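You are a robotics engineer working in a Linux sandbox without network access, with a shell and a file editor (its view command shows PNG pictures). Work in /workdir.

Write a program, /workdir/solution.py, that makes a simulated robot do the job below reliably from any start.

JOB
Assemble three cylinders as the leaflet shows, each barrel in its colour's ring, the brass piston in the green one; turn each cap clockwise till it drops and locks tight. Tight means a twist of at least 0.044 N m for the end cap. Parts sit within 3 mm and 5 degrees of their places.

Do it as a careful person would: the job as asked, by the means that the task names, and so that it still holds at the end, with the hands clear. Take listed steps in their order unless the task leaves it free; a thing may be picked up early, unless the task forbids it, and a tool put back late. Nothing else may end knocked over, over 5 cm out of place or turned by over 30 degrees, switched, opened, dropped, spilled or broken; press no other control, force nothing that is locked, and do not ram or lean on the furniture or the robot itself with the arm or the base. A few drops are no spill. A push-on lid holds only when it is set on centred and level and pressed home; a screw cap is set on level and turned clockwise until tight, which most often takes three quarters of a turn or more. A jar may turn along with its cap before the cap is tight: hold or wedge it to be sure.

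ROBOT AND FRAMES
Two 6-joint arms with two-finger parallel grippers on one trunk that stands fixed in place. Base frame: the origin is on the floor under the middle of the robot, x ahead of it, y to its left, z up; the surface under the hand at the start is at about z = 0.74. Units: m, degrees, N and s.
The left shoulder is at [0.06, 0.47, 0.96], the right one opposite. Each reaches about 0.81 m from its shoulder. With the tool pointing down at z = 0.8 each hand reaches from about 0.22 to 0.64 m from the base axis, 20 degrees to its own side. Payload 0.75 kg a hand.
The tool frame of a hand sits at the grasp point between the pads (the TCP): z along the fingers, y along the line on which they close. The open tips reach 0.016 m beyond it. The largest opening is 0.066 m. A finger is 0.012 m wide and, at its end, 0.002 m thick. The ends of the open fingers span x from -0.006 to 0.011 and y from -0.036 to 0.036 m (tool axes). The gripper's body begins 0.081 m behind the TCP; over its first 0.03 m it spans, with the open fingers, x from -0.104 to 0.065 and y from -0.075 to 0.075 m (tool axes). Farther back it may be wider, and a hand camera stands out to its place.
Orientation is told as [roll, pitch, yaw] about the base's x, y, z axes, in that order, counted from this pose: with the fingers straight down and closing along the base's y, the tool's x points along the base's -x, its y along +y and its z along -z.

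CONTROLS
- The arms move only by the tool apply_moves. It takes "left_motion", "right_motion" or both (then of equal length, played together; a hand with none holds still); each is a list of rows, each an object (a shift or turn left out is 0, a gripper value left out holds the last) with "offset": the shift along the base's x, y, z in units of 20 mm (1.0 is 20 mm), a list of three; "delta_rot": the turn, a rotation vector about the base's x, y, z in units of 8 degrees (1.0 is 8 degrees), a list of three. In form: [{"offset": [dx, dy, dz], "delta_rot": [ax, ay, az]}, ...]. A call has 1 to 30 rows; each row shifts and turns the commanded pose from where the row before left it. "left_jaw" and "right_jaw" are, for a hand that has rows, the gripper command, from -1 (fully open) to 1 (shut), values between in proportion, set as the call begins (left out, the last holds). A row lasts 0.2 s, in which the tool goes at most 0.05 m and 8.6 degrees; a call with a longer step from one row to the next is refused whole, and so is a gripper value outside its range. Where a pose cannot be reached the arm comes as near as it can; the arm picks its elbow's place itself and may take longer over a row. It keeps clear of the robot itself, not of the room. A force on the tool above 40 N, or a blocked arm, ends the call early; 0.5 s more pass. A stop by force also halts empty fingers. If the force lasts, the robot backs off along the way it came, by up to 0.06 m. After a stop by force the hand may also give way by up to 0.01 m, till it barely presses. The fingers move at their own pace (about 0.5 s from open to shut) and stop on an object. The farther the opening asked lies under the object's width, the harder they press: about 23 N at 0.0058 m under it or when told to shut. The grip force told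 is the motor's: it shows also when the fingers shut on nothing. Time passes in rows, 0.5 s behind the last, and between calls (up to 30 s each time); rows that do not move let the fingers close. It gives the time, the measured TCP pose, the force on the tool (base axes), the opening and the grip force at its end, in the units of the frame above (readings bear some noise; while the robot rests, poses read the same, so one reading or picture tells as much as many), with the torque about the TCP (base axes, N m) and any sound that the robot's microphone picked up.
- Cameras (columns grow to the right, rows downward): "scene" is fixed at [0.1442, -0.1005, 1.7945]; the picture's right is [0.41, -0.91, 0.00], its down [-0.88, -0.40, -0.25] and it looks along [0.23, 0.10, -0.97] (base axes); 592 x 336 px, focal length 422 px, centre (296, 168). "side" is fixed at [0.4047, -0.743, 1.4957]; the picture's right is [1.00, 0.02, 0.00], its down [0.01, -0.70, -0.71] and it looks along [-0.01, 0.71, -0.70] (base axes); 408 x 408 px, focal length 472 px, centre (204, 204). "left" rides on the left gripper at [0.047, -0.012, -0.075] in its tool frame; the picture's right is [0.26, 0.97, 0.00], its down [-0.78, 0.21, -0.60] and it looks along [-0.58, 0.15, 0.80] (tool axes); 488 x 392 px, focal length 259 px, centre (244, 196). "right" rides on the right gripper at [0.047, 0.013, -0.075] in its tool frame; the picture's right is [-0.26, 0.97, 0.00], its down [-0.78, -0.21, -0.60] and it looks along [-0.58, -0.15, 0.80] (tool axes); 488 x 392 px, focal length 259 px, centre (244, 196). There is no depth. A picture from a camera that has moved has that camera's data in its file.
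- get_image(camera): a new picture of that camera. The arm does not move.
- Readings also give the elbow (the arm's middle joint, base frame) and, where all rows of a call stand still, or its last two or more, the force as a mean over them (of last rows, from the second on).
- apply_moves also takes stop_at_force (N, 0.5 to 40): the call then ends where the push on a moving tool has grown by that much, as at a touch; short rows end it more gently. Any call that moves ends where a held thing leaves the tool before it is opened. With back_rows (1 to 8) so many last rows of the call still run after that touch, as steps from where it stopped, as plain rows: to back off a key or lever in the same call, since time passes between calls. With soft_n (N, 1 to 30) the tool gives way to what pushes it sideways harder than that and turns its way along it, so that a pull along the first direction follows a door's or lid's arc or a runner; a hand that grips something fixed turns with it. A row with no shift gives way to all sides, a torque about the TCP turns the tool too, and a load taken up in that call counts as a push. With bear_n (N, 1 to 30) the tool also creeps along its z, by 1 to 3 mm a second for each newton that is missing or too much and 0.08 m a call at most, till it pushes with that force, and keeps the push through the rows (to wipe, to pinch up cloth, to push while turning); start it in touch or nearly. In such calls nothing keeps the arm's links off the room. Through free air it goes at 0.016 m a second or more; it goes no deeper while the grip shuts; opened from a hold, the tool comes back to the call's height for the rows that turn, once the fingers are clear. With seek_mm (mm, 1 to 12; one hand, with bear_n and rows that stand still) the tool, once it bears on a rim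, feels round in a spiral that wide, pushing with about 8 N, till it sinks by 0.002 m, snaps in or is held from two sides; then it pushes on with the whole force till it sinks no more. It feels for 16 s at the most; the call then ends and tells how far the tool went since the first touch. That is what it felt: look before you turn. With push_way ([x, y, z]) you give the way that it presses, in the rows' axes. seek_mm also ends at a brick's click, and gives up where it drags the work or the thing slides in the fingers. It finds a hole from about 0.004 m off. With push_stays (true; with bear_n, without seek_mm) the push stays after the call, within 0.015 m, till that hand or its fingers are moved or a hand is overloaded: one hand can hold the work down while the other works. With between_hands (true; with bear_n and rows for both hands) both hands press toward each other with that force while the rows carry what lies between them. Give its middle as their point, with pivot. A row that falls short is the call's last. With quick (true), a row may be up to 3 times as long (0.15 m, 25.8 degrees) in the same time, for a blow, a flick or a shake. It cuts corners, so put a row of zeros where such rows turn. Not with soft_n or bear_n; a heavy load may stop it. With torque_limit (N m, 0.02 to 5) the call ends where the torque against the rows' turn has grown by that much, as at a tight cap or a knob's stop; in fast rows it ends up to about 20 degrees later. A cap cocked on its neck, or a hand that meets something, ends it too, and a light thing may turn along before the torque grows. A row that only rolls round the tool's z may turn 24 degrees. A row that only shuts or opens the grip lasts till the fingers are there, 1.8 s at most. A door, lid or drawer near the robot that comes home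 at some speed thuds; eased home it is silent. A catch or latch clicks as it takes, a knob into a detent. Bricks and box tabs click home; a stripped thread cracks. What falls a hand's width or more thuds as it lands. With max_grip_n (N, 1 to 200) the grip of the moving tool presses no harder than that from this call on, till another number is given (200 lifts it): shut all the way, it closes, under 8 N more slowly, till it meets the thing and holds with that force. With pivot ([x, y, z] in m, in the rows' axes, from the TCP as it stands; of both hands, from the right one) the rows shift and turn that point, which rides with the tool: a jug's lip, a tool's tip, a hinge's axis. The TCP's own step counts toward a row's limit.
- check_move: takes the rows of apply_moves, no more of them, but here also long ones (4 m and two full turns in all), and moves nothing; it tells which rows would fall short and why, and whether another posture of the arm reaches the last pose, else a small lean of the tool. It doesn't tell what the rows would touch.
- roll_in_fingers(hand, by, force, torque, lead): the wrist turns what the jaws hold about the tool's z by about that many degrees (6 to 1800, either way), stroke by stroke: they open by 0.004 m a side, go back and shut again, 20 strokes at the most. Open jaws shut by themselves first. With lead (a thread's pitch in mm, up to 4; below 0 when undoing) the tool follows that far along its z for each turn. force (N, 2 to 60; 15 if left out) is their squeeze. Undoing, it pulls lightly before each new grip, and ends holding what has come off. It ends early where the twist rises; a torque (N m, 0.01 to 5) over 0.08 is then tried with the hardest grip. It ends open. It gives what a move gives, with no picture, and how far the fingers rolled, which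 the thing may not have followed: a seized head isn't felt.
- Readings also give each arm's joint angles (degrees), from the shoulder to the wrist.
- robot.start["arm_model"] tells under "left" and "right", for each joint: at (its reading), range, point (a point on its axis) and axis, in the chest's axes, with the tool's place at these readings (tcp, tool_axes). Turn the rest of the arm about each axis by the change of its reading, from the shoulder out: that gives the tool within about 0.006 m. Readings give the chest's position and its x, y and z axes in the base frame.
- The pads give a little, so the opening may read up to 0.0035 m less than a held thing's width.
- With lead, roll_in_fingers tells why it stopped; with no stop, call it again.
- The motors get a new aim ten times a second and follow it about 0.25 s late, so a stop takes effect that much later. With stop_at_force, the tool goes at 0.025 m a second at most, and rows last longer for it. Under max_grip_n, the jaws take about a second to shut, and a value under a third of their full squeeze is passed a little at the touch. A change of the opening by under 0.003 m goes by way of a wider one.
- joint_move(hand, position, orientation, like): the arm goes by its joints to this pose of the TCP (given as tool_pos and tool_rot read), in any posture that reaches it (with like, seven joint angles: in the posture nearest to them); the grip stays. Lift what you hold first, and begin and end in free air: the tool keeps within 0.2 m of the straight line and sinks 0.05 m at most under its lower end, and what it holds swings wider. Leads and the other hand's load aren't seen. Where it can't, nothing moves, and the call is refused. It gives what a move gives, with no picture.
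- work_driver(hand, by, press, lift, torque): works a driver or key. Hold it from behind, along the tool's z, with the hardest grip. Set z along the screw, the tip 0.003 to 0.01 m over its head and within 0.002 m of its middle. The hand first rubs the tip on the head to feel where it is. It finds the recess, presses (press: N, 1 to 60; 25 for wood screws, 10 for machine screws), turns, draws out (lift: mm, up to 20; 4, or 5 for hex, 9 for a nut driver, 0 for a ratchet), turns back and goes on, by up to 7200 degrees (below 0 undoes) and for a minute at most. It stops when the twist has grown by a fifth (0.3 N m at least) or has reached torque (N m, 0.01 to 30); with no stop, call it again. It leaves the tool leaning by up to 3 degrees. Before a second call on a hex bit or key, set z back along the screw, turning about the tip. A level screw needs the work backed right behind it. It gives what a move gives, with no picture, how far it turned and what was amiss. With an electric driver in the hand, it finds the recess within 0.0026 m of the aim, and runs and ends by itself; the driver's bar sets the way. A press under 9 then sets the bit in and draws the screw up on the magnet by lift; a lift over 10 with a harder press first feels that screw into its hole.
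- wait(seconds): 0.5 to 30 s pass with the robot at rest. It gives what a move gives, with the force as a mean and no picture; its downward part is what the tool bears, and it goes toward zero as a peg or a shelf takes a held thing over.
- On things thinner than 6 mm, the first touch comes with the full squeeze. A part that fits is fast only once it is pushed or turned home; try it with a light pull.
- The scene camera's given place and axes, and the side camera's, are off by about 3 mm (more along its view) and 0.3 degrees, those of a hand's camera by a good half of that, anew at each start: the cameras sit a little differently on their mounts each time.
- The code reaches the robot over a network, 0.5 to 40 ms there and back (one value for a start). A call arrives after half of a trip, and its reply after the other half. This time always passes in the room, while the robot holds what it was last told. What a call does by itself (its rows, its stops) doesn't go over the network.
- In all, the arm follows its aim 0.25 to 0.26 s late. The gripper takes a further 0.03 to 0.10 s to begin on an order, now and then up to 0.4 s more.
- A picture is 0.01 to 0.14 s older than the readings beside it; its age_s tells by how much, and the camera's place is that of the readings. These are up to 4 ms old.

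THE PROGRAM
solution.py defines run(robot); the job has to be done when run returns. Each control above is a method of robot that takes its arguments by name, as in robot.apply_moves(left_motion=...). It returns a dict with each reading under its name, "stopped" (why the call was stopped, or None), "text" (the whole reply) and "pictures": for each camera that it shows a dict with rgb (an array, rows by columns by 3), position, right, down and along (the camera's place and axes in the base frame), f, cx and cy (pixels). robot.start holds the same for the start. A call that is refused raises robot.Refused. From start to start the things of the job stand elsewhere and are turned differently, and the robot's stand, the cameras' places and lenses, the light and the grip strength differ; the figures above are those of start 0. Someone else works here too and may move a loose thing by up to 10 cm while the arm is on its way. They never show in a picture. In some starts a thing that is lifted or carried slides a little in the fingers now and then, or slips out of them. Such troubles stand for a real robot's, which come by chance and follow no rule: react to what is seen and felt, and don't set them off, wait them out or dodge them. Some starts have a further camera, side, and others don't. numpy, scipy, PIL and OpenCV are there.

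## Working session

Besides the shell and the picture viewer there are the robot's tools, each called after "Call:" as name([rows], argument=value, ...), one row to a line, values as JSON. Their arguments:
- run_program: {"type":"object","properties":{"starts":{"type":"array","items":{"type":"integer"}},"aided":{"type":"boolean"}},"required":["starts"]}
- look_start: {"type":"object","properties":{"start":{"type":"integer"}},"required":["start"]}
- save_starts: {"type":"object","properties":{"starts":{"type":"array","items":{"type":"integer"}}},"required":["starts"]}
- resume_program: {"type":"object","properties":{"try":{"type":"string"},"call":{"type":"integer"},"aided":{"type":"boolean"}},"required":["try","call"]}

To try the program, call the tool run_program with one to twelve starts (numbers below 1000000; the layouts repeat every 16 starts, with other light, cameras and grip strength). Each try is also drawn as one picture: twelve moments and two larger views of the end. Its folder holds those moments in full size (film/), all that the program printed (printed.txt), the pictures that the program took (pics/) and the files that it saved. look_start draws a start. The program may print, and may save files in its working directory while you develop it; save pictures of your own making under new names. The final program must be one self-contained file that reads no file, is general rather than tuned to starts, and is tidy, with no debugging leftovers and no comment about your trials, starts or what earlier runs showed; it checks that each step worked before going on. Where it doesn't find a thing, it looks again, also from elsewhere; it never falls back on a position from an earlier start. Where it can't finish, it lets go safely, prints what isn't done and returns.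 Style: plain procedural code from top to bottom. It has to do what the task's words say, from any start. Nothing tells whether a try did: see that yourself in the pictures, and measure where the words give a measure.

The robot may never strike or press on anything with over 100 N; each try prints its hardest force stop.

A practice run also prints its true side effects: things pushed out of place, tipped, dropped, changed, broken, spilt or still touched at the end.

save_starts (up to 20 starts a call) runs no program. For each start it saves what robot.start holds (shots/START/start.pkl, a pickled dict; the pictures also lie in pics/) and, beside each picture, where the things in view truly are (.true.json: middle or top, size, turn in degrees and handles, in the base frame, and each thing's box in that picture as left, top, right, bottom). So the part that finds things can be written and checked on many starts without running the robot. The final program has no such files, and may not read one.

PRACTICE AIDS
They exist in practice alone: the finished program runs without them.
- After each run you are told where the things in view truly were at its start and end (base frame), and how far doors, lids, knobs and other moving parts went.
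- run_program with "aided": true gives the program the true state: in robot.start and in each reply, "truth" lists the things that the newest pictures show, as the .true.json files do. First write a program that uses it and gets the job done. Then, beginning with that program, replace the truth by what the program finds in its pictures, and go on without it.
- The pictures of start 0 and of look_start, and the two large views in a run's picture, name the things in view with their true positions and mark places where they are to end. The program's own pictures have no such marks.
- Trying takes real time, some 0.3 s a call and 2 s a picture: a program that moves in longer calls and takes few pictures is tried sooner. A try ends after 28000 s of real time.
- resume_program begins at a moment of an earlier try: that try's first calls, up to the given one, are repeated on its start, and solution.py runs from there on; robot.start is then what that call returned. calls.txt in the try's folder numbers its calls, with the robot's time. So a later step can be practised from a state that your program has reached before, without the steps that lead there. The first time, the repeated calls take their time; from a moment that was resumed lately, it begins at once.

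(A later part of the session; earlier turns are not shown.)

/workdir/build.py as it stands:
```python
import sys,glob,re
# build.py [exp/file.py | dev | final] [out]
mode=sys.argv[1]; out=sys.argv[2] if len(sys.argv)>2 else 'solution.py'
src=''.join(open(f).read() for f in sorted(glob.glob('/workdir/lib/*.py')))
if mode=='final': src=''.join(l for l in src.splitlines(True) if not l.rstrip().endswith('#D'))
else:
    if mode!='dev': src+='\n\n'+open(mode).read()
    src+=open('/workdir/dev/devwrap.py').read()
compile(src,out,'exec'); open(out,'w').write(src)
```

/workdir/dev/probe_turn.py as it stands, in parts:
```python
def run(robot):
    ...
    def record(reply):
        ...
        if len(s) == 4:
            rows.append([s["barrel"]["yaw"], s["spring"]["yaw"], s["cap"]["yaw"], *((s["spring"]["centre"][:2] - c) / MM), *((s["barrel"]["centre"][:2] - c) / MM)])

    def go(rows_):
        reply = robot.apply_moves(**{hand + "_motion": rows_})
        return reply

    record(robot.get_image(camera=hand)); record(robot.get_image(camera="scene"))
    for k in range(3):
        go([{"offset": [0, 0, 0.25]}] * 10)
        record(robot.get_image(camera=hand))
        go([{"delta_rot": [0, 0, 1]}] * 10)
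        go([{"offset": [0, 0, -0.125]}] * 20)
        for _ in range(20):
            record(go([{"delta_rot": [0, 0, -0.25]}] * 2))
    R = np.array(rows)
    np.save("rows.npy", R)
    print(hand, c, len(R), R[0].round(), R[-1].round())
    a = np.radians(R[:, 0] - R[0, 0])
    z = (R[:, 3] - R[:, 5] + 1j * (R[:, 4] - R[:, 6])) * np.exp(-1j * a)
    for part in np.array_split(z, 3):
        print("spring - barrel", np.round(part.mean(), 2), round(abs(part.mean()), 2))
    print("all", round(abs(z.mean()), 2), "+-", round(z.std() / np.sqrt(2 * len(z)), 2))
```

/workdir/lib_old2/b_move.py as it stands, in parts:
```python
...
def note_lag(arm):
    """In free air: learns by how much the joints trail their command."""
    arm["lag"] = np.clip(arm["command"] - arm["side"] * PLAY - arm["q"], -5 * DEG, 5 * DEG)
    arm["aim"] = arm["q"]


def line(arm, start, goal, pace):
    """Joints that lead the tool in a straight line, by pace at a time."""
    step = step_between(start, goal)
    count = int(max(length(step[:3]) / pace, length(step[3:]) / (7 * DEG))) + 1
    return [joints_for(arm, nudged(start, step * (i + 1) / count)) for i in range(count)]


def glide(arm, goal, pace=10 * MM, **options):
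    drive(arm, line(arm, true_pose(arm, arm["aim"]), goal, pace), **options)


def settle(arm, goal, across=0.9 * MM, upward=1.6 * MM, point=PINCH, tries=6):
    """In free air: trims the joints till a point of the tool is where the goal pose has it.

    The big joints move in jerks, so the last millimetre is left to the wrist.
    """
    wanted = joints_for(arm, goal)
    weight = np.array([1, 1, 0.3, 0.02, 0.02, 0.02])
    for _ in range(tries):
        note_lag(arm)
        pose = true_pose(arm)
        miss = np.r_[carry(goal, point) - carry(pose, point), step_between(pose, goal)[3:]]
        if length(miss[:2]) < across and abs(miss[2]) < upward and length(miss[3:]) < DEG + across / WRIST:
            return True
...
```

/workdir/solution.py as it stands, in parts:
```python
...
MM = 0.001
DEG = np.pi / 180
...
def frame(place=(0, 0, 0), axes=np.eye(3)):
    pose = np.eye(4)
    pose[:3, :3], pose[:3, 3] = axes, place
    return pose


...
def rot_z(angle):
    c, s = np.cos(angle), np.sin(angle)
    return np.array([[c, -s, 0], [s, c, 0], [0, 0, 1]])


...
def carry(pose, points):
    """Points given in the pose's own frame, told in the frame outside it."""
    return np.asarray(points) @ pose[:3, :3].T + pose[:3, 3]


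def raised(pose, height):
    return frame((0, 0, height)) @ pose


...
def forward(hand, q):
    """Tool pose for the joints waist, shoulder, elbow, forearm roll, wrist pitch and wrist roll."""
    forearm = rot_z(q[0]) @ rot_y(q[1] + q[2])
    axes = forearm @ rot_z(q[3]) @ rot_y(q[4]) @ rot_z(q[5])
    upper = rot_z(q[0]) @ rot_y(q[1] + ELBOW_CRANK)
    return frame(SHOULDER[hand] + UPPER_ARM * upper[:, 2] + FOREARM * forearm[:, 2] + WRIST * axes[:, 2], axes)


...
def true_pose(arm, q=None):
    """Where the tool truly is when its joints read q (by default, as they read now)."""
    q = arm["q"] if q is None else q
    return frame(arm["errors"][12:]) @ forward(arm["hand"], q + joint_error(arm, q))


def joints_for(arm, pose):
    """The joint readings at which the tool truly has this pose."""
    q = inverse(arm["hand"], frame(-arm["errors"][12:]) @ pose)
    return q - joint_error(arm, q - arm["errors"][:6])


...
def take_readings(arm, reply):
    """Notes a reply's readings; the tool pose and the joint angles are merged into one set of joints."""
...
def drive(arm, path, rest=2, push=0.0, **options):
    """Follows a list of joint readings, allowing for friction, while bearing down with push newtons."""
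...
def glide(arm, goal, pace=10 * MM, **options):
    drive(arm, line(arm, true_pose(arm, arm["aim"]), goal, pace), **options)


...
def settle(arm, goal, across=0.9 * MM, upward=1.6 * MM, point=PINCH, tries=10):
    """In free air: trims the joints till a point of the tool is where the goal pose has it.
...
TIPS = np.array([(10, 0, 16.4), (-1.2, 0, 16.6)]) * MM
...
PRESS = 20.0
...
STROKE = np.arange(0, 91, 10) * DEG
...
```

```bash
cd /workdir && python3 - <<'EOF'
import re
s=open('dev/probe_turn.py').read()
a=s.index('    for k in range(3):'); b=s.index('    R = np.array(rows)')
s=s[:a]+'''    arm["aim"] = arm["q"]
    here = true_pose(arm)
    tips = carry(here, TIPS)
    top = tips[np.argsort(tips[:, 2])[:4]].mean(0) if len(tips) == 4 and np.ptp(tips[:, 2]) < 1.5 * MM else tips.mean(0)
    go([{"offset": [0, 0, 0.3]}] * 10)
    reply = robot.wait(seconds=0.5)
    reply = robot.joint_move(hand=hand, position=list(np.array(reply[hand + "_tool_pos"]) + (0, 0, 0.03)), orientation=reply[hand + "_tool_rot"]), reply
    take_readings(arm, reply[1])
    arm["command"] = raised(forward(hand, arm["q"]), 0.03)
    take_readings(arm, reply[0])
    arm["aim"] = arm["q"]
    poses = [frame(top, rot_z(STROKE[-1] - turn)) @ frame(-top) @ here for turn in np.arange(0, 91, 5) * DEG]
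    glide(arm, raised(here, 0.02))
    for k in range(4):
        drive(arm, [joints_for(arm, raised(pose, 0.02)) for pose in poses[::-1]])
        record(robot.get_image(camera=hand))
        glide(arm, raised(poses[0], 5 * MM), pace=5 * MM)
        settle(arm, raised(poses[0], 5 * MM))
        glide(arm, poses[0], pace=2 * MM)
        drive(arm, [arm["aim"]] * 5, push=np.linspace(2, PRESS, 5))
        for pose in poses[1:]:
            drive(arm, np.linspace(arm["aim"], joints_for(arm, pose), 3)[1:], rest=0, push=PRESS)
            record(arm["reply"])
        drive(arm, [arm["aim"]] * 4, rest=0, push=np.linspace(PRESS, 0, 4))
        glide(arm, raised(poses[-1], 0.02), pace=4 * MM)
'''+s[b:]
s=s.replace('print(hand, c, len(R),','print(hand, c, len(R), len(set(R[:, 0])),')
open('dev/probe_turn.py','w').write(s)
EOF
grep -n "joint_move" -B12 -A8 solution_070.py | sed -n 1,60p; grep -n "^TIPS\|^PAD_CORNERS" solution_070.py; cat solution_070.py dev/probe_turn.py > solution.py
```

```text
176-
177-def balanced(q, push=0.0):
178-    """The command under which the joints rest at q while the fingers bear down with push newtons."""
179-    return q + jacobian(q, PINCH)[2] * (DROOP - push / STIFFNESS)
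180-
181-
182-def hold_here(arm):
183-    """Commands the pose that the arm has, so that its command is known again after a stop."""
184-    arm["aim"], arm["side"] = arm["q"], np.zeros(6)
185-    arm["command"] = forward(arm["hand"], balanced(arm["q"]))
186-    angles = Rotation.from_matrix(arm["command"][:3, :3] @ rot_y(np.pi)).as_euler("xyz", degrees=True)
187-    try:
188:        take_readings(arm, arm["robot"].joint_move(
189-            hand=arm["hand"], position=arm["command"][:3, 3].tolist(), orientation=angles.tolist(),
190-            like=list(arm["reply"][arm["hand"] + "_joint angles"])))
191-    except arm["robot"].Refused:
192-        arm["command"] = forward(arm["hand"], arm["q"])
193-
194-
195-def send(arm, rows, **options):
196-    """Plays the rows, and notes how far the elbow's command lies from where its motor would be idle."""
1265:TIPS = np.array([(10, 0, 16.4), (-1.2, 0, 16.6)]) * MM
1266:PAD_CORNERS = np.array([(10, 0, 16.4), (-6, 0, 16.4)]) * MM
```

Call:
resume_program(try="070_start700506", call=856, aided=true)

```text
start 700506: the program ran to its end; ended at 1249 s after 120 calls; force stops 0; side effects: none; picture: runs/081_start700506/film.png
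truly, at the start (base frame, m): wide-bore barrel middle [0.537, 0.061, 0.752], turned 130.0 degrees; large piston middle [0.415, -0.14, 0.751], turned 113.0 degrees; coil spring middle [0.589, -0.24, 0.748], turned 28.0 degrees; narrow-bore barrel middle [0.372, 0.158, 0.752], turned -29.0 degrees; small piston middle [0.327, -0.111, 0.751], turned -144.0 degrees; coil spring middle [0.691, -0.235, 0.748], turned 41.0 degrees; wide-bore barrel middle [0.316, -0.06, 0.752], turned -8.0 degrees; large piston middle [0.517, -0.162, 0.751], turned -164.0 degrees; coil spring middle [0.545, -0.082, 0.748], turned 59.0 degrees; end cap middle [0.364, -0.197, 0.764], turned -110.0 degrees; end cap middle [0.344, -0.251, 0.764], turned -75.0 degrees; end cap middle [0.324, -0.306, 0.764], turned -40.0 degrees; cap stand middle [0.344, -0.251, 0.752], turned -110.0 degrees; small parts tray middle [0.52, -0.275, 0.744], turned -90.0 degrees
truly, at the end (base frame, m): wide-bore barrel middle [0.47, 0.05, 0.766], turned 2.0 degrees; narrow-bore barrel middle [0.47, -0.03, 0.766], turned 52.0 degrees; small piston middle [0.47, -0.03, 0.767], turned -11.0 degrees; wide-bore barrel middle [0.47, -0.11, 0.766], turned 167.0 degrees; large piston middle [0.47, -0.109, 0.767], turned 102.0 degrees; end cap middle [0.47, -0.03, 0.779], turned -84.0 degrees; end cap middle [0.47, 0.05, 0.779], turned 0.0 degrees; end cap middle [0.47, -0.11, 0.779], turned 168.0 degrees; small parts tray middle [0.52, -0.275, 0.744], turned -90.0 degrees; cap stand middle [0.343, -0.252, 0.752], turned -110.0 degrees; leaflet middle [0.73, 0.042, 0.873], turned -87.0 degrees; red tape gun middle [0.459, 0.469, 0.769], turned 10.0 degrees; brown carton right bottom flap middle [0.363, 0.7, 0.744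], turned to -0.0 degrees (shut 90.0, open 0.0); brown carton right wall middle [0.445, 0.7, 0.744], turned to 2.0 degrees (shut 90.0, open 0.0); black plug middle [0.505, -0.501, 0.746], turned -90.0 degrees; brown carton back bottom flap middle [0.359, 0.735, 0.751], turned to 0.0 degrees (shut 90.0, open 0.0)
truly, parts that move: brown carton right bottom flap turns from 90 (shut) to 0 (open) degrees: -0 at the start, -0 to -0 on the way, -0 at the end; brown carton right wall turns from 90 (shut) to 0 (open) degrees: 2 at the start, 2 to 2 on the way, 2 at the end; brown carton back bottom flap turns from 90 (shut) to 0 (open) degrees: 0 at the start, 0 to 0 on the way, 0 at the end; brown carton back wall turns from 90 (shut) to 0 (open) degrees: 178 at the start, 178 to 178 on the way, 178 at the end; brown carton back top flap turns from 90 (shut) to 0 (open) degrees: 0 at the start, 0 to 0 on the way, 0 at the end
right [ 0.47 -0.11] 57 56 [126. -54. 128.   0.   2.   0.   0.] [-116.   63. -115.   -2.    0.    0.    1.]
spring - barrel (0.6+2.39j) 2.47
spring - barrel (0.95+2.62j) 2.79
spring - barrel (0.76+2.65j) 2.76
all 2.67 +- 0.06
```

Call:
resume_program(try="070_start700809", call=773, aided=true)

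```text
start 700809: the program ran to its end; ended at 1126 s after 107 calls; force stops 0; side effects: none; picture: runs/082_start700809/film.png
truly, at the start (base frame, m): wide-bore barrel middle [0.598, 0.338, 0.752], turned -121.0 degrees; large piston middle [0.293, -0.039, 0.751], turned -56.0 degrees; coil spring middle [0.392, -0.13, 0.748], turned 160.0 degrees; narrow-bore barrel middle [0.36, -0.017, 0.752], turned -39.0 degrees; small piston middle [0.566, -0.073, 0.751], turned -62.0 degrees; coil spring middle [0.54, -0.029, 0.748], turned -175.0 degrees; wide-bore barrel middle [0.381, 0.094, 0.752], turned -7.0 degrees; large piston middle [0.449, -0.17, 0.754], turned -148.0 degrees; coil spring middle [0.59, -0.147, 0.748], turned 107.0 degrees; end cap middle [0.364, -0.19, 0.764], turned -114.0 degrees; end cap middle [0.341, -0.243, 0.764], turned -79.0 degrees; end cap middle [0.318, -0.297, 0.764], turned -44.0 degrees; cap stand middle [0.341, -0.243, 0.752], turned -114.0 degrees; small parts tray middle [0.52, -0.275, 0.744], turned -90.0 degrees; red tape gun middle [0.459, 0.469, 0.769], turned 10.0 degrees; leaflet middle [0.731, -0.134, 0.873], turned -95.0 degrees
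truly, at the end (base frame, m): wide-bore barrel middle [0.471, 0.05, 0.766], turned 76.0 degrees; large piston middle [0.471, 0.05, 0.767], turned 174.0 degrees; coil spring middle [0.471, 0.049, 0.769], turned 156.0 degrees; narrow-bore barrel middle [0.47, -0.03, 0.766], turned -176.0 degrees; small piston middle [0.471, -0.029, 0.767], turned -176.0 degrees; wide-bore barrel middle [0.47, -0.11, 0.766], turned -170.0 degrees; large piston middle [0.47, -0.11, 0.767], turned 70.0 degrees; coil spring middle [0.47, -0.112, 0.769], turned -27.0 degrees; end cap middle [0.47, -0.03, 0.779], turned -63.0 degrees; end cap middle [0.471, 0.05, 0.779], turned -168.0 degrees; end cap middle [0.47, -0.11, 0.779], turned 73.0 degrees; small parts tray middle [0.52, -0.275, 0.744], turned -90.0 degrees; cap stand middle [0.34, -0.244, 0.752], turned -113.0 degrees; leaflet middle [0.731, -0.134, 0.873], turned -95.0 degrees; red tape gun middle [0.459, 0.469, 0.769], turned 10.0 degrees; black plug middle [0.505, -0.501, 0.746], turned -90.0 degrees
truly, parts that move: brown carton right wall turns from 90 (shut) to 0 (open) degrees: 2 at the start, 2 to 2 on the way, 2 at the end
right [ 0.47 -0.11] 78 76 [-167.  -25.   76.   -1.   -2.    0.    0.] [-169.  -26.   74.    0.   -2.    0.    0.]
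spring - barrel (-0.68-1.96j) 2.07
spring - barrel (-0.6-2.08j) 2.16
spring - barrel (-0.49-1.74j) 1.8
all 2.01 +- 0.04
```

Call:
resume_program(try="070_start701011", call=773, aided=true)

```text
start 701011: the program ran to its end; ended at 1113 s after 106 calls; force stops 0; side effects: none; picture: runs/083_start701011/film.png
truly, at the start (base frame, m): wide-bore barrel middle [0.271, 0.23, 0.752], turned -122.0 degrees; large piston middle [0.285, -0.163, 0.751], turned 89.0 degrees; coil spring middle [0.301, -0.027, 0.748], turned -106.0 degrees; narrow-bore barrel middle [0.358, 0.161, 0.752], turned -130.0 degrees; small piston middle [0.653, -0.324, 0.751], turned -165.0 degrees; coil spring middle [0.469, -0.134, 0.748], turned 21.0 degrees; wide-bore barrel middle [0.512, -0.033, 0.752], turned 161.0 degrees; large piston middle [0.234, -0.198, 0.751], turned 130.0 degrees; coil spring middle [0.504, -0.228, 0.748], turned 5.0 degrees; end cap middle [0.315, -0.223, 0.764], turned -76.0 degrees; end cap middle [0.329, -0.279, 0.764], turned -41.0 degrees; end cap middle [0.342, -0.335, 0.764], turned -6.0 degrees; cap stand middle [0.329, -0.279, 0.752], turned -76.0 degrees; small parts tray middle [0.47, -0.325, 0.744], turned -90.0 degrees; leaflet middle [0.706, -0.033, 0.873], turned -92.0 degrees; red tape gun middle [0.409, 0.419, 0.769], turned 10.0 degrees
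truly, at the end (base frame, m): wide-bore barrel middle [0.42, 0.0, 0.766], turned -15.0 degrees; narrow-bore barrel middle [0.42, -0.079, 0.766], turned -71.0 degrees; small piston middle [0.421, -0.079, 0.767], turned 77.0 degrees; coil spring middle [0.417, -0.16, 0.769], turned 24.0 degrees; wide-bore barrel middle [0.42, -0.16, 0.766], turned 118.0 degrees; large piston middle [0.419, -0.16, 0.767], turned 137.0 degrees; end cap middle [0.42, -0.16, 0.779], turned -119.0 degrees; end cap middle [0.42, -0.079, 0.779], turned 165.0 degrees; end cap middle [0.42, 0.0, 0.779], turned -10.0 degrees; cap stand middle [0.328, -0.279, 0.752], turned -76.0 degrees; small parts tray middle [0.47, -0.325, 0.744], turned -90.0 degrees; red tape gun middle [0.409, 0.419, 0.769], turned 10.0 degrees; leaflet middle [0.706, -0.033, 0.873], turned -92.0 degrees; brown carton right wall middle [0.395, 0.65, 0.744], turned to 2.0 degrees (shut 90.0, open 0.0); brown carton right bottom flap middle [0.313, 0.65, 0.744], turned to -0.0 degrees (shut 90.0, open 0.0); brown carton right top flap middle [0.477, 0.65, 0.744], turned to -0.0 degrees (shut 90.0, open 0.0)
truly, parts that move: brown carton right wall turns from 90 (shut) to 0 (open) degrees: 2 at the start, 2 to 2 on the way, 2 at the end; brown carton right bottom flap turns from 90 (shut) to 0 (open) degrees: -0 at the start, -0 to -0 on the way, -0 at the end; brown carton right top flap turns from 90 (shut) to 0 (open) degrees: -0 at the start, -0 to -0 on the way, -0 at the end
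right [ 0.42 -0.16] 78 75 [ -5. -98. 118.   1.   2.   0.   1.] [ 119.   25. -118.   -3.    0.    0.   -1.]
spring - barrel (1.71+1.37j) 2.19
spring - barrel (2.09+1.65j) 2.66
spring - barrel (1.91+1.79j) 2.62
all 2.49 +- 0.05
```

```bash
cd /workdir && python3 build.py final >/dev/null; md5sum solution.py solution_070.py
```

```text
3c6608785da7b69ace528f2f39d7cc89  solution.py
3c6608785da7b69ace528f2f39d7cc89  solution_070.py
```

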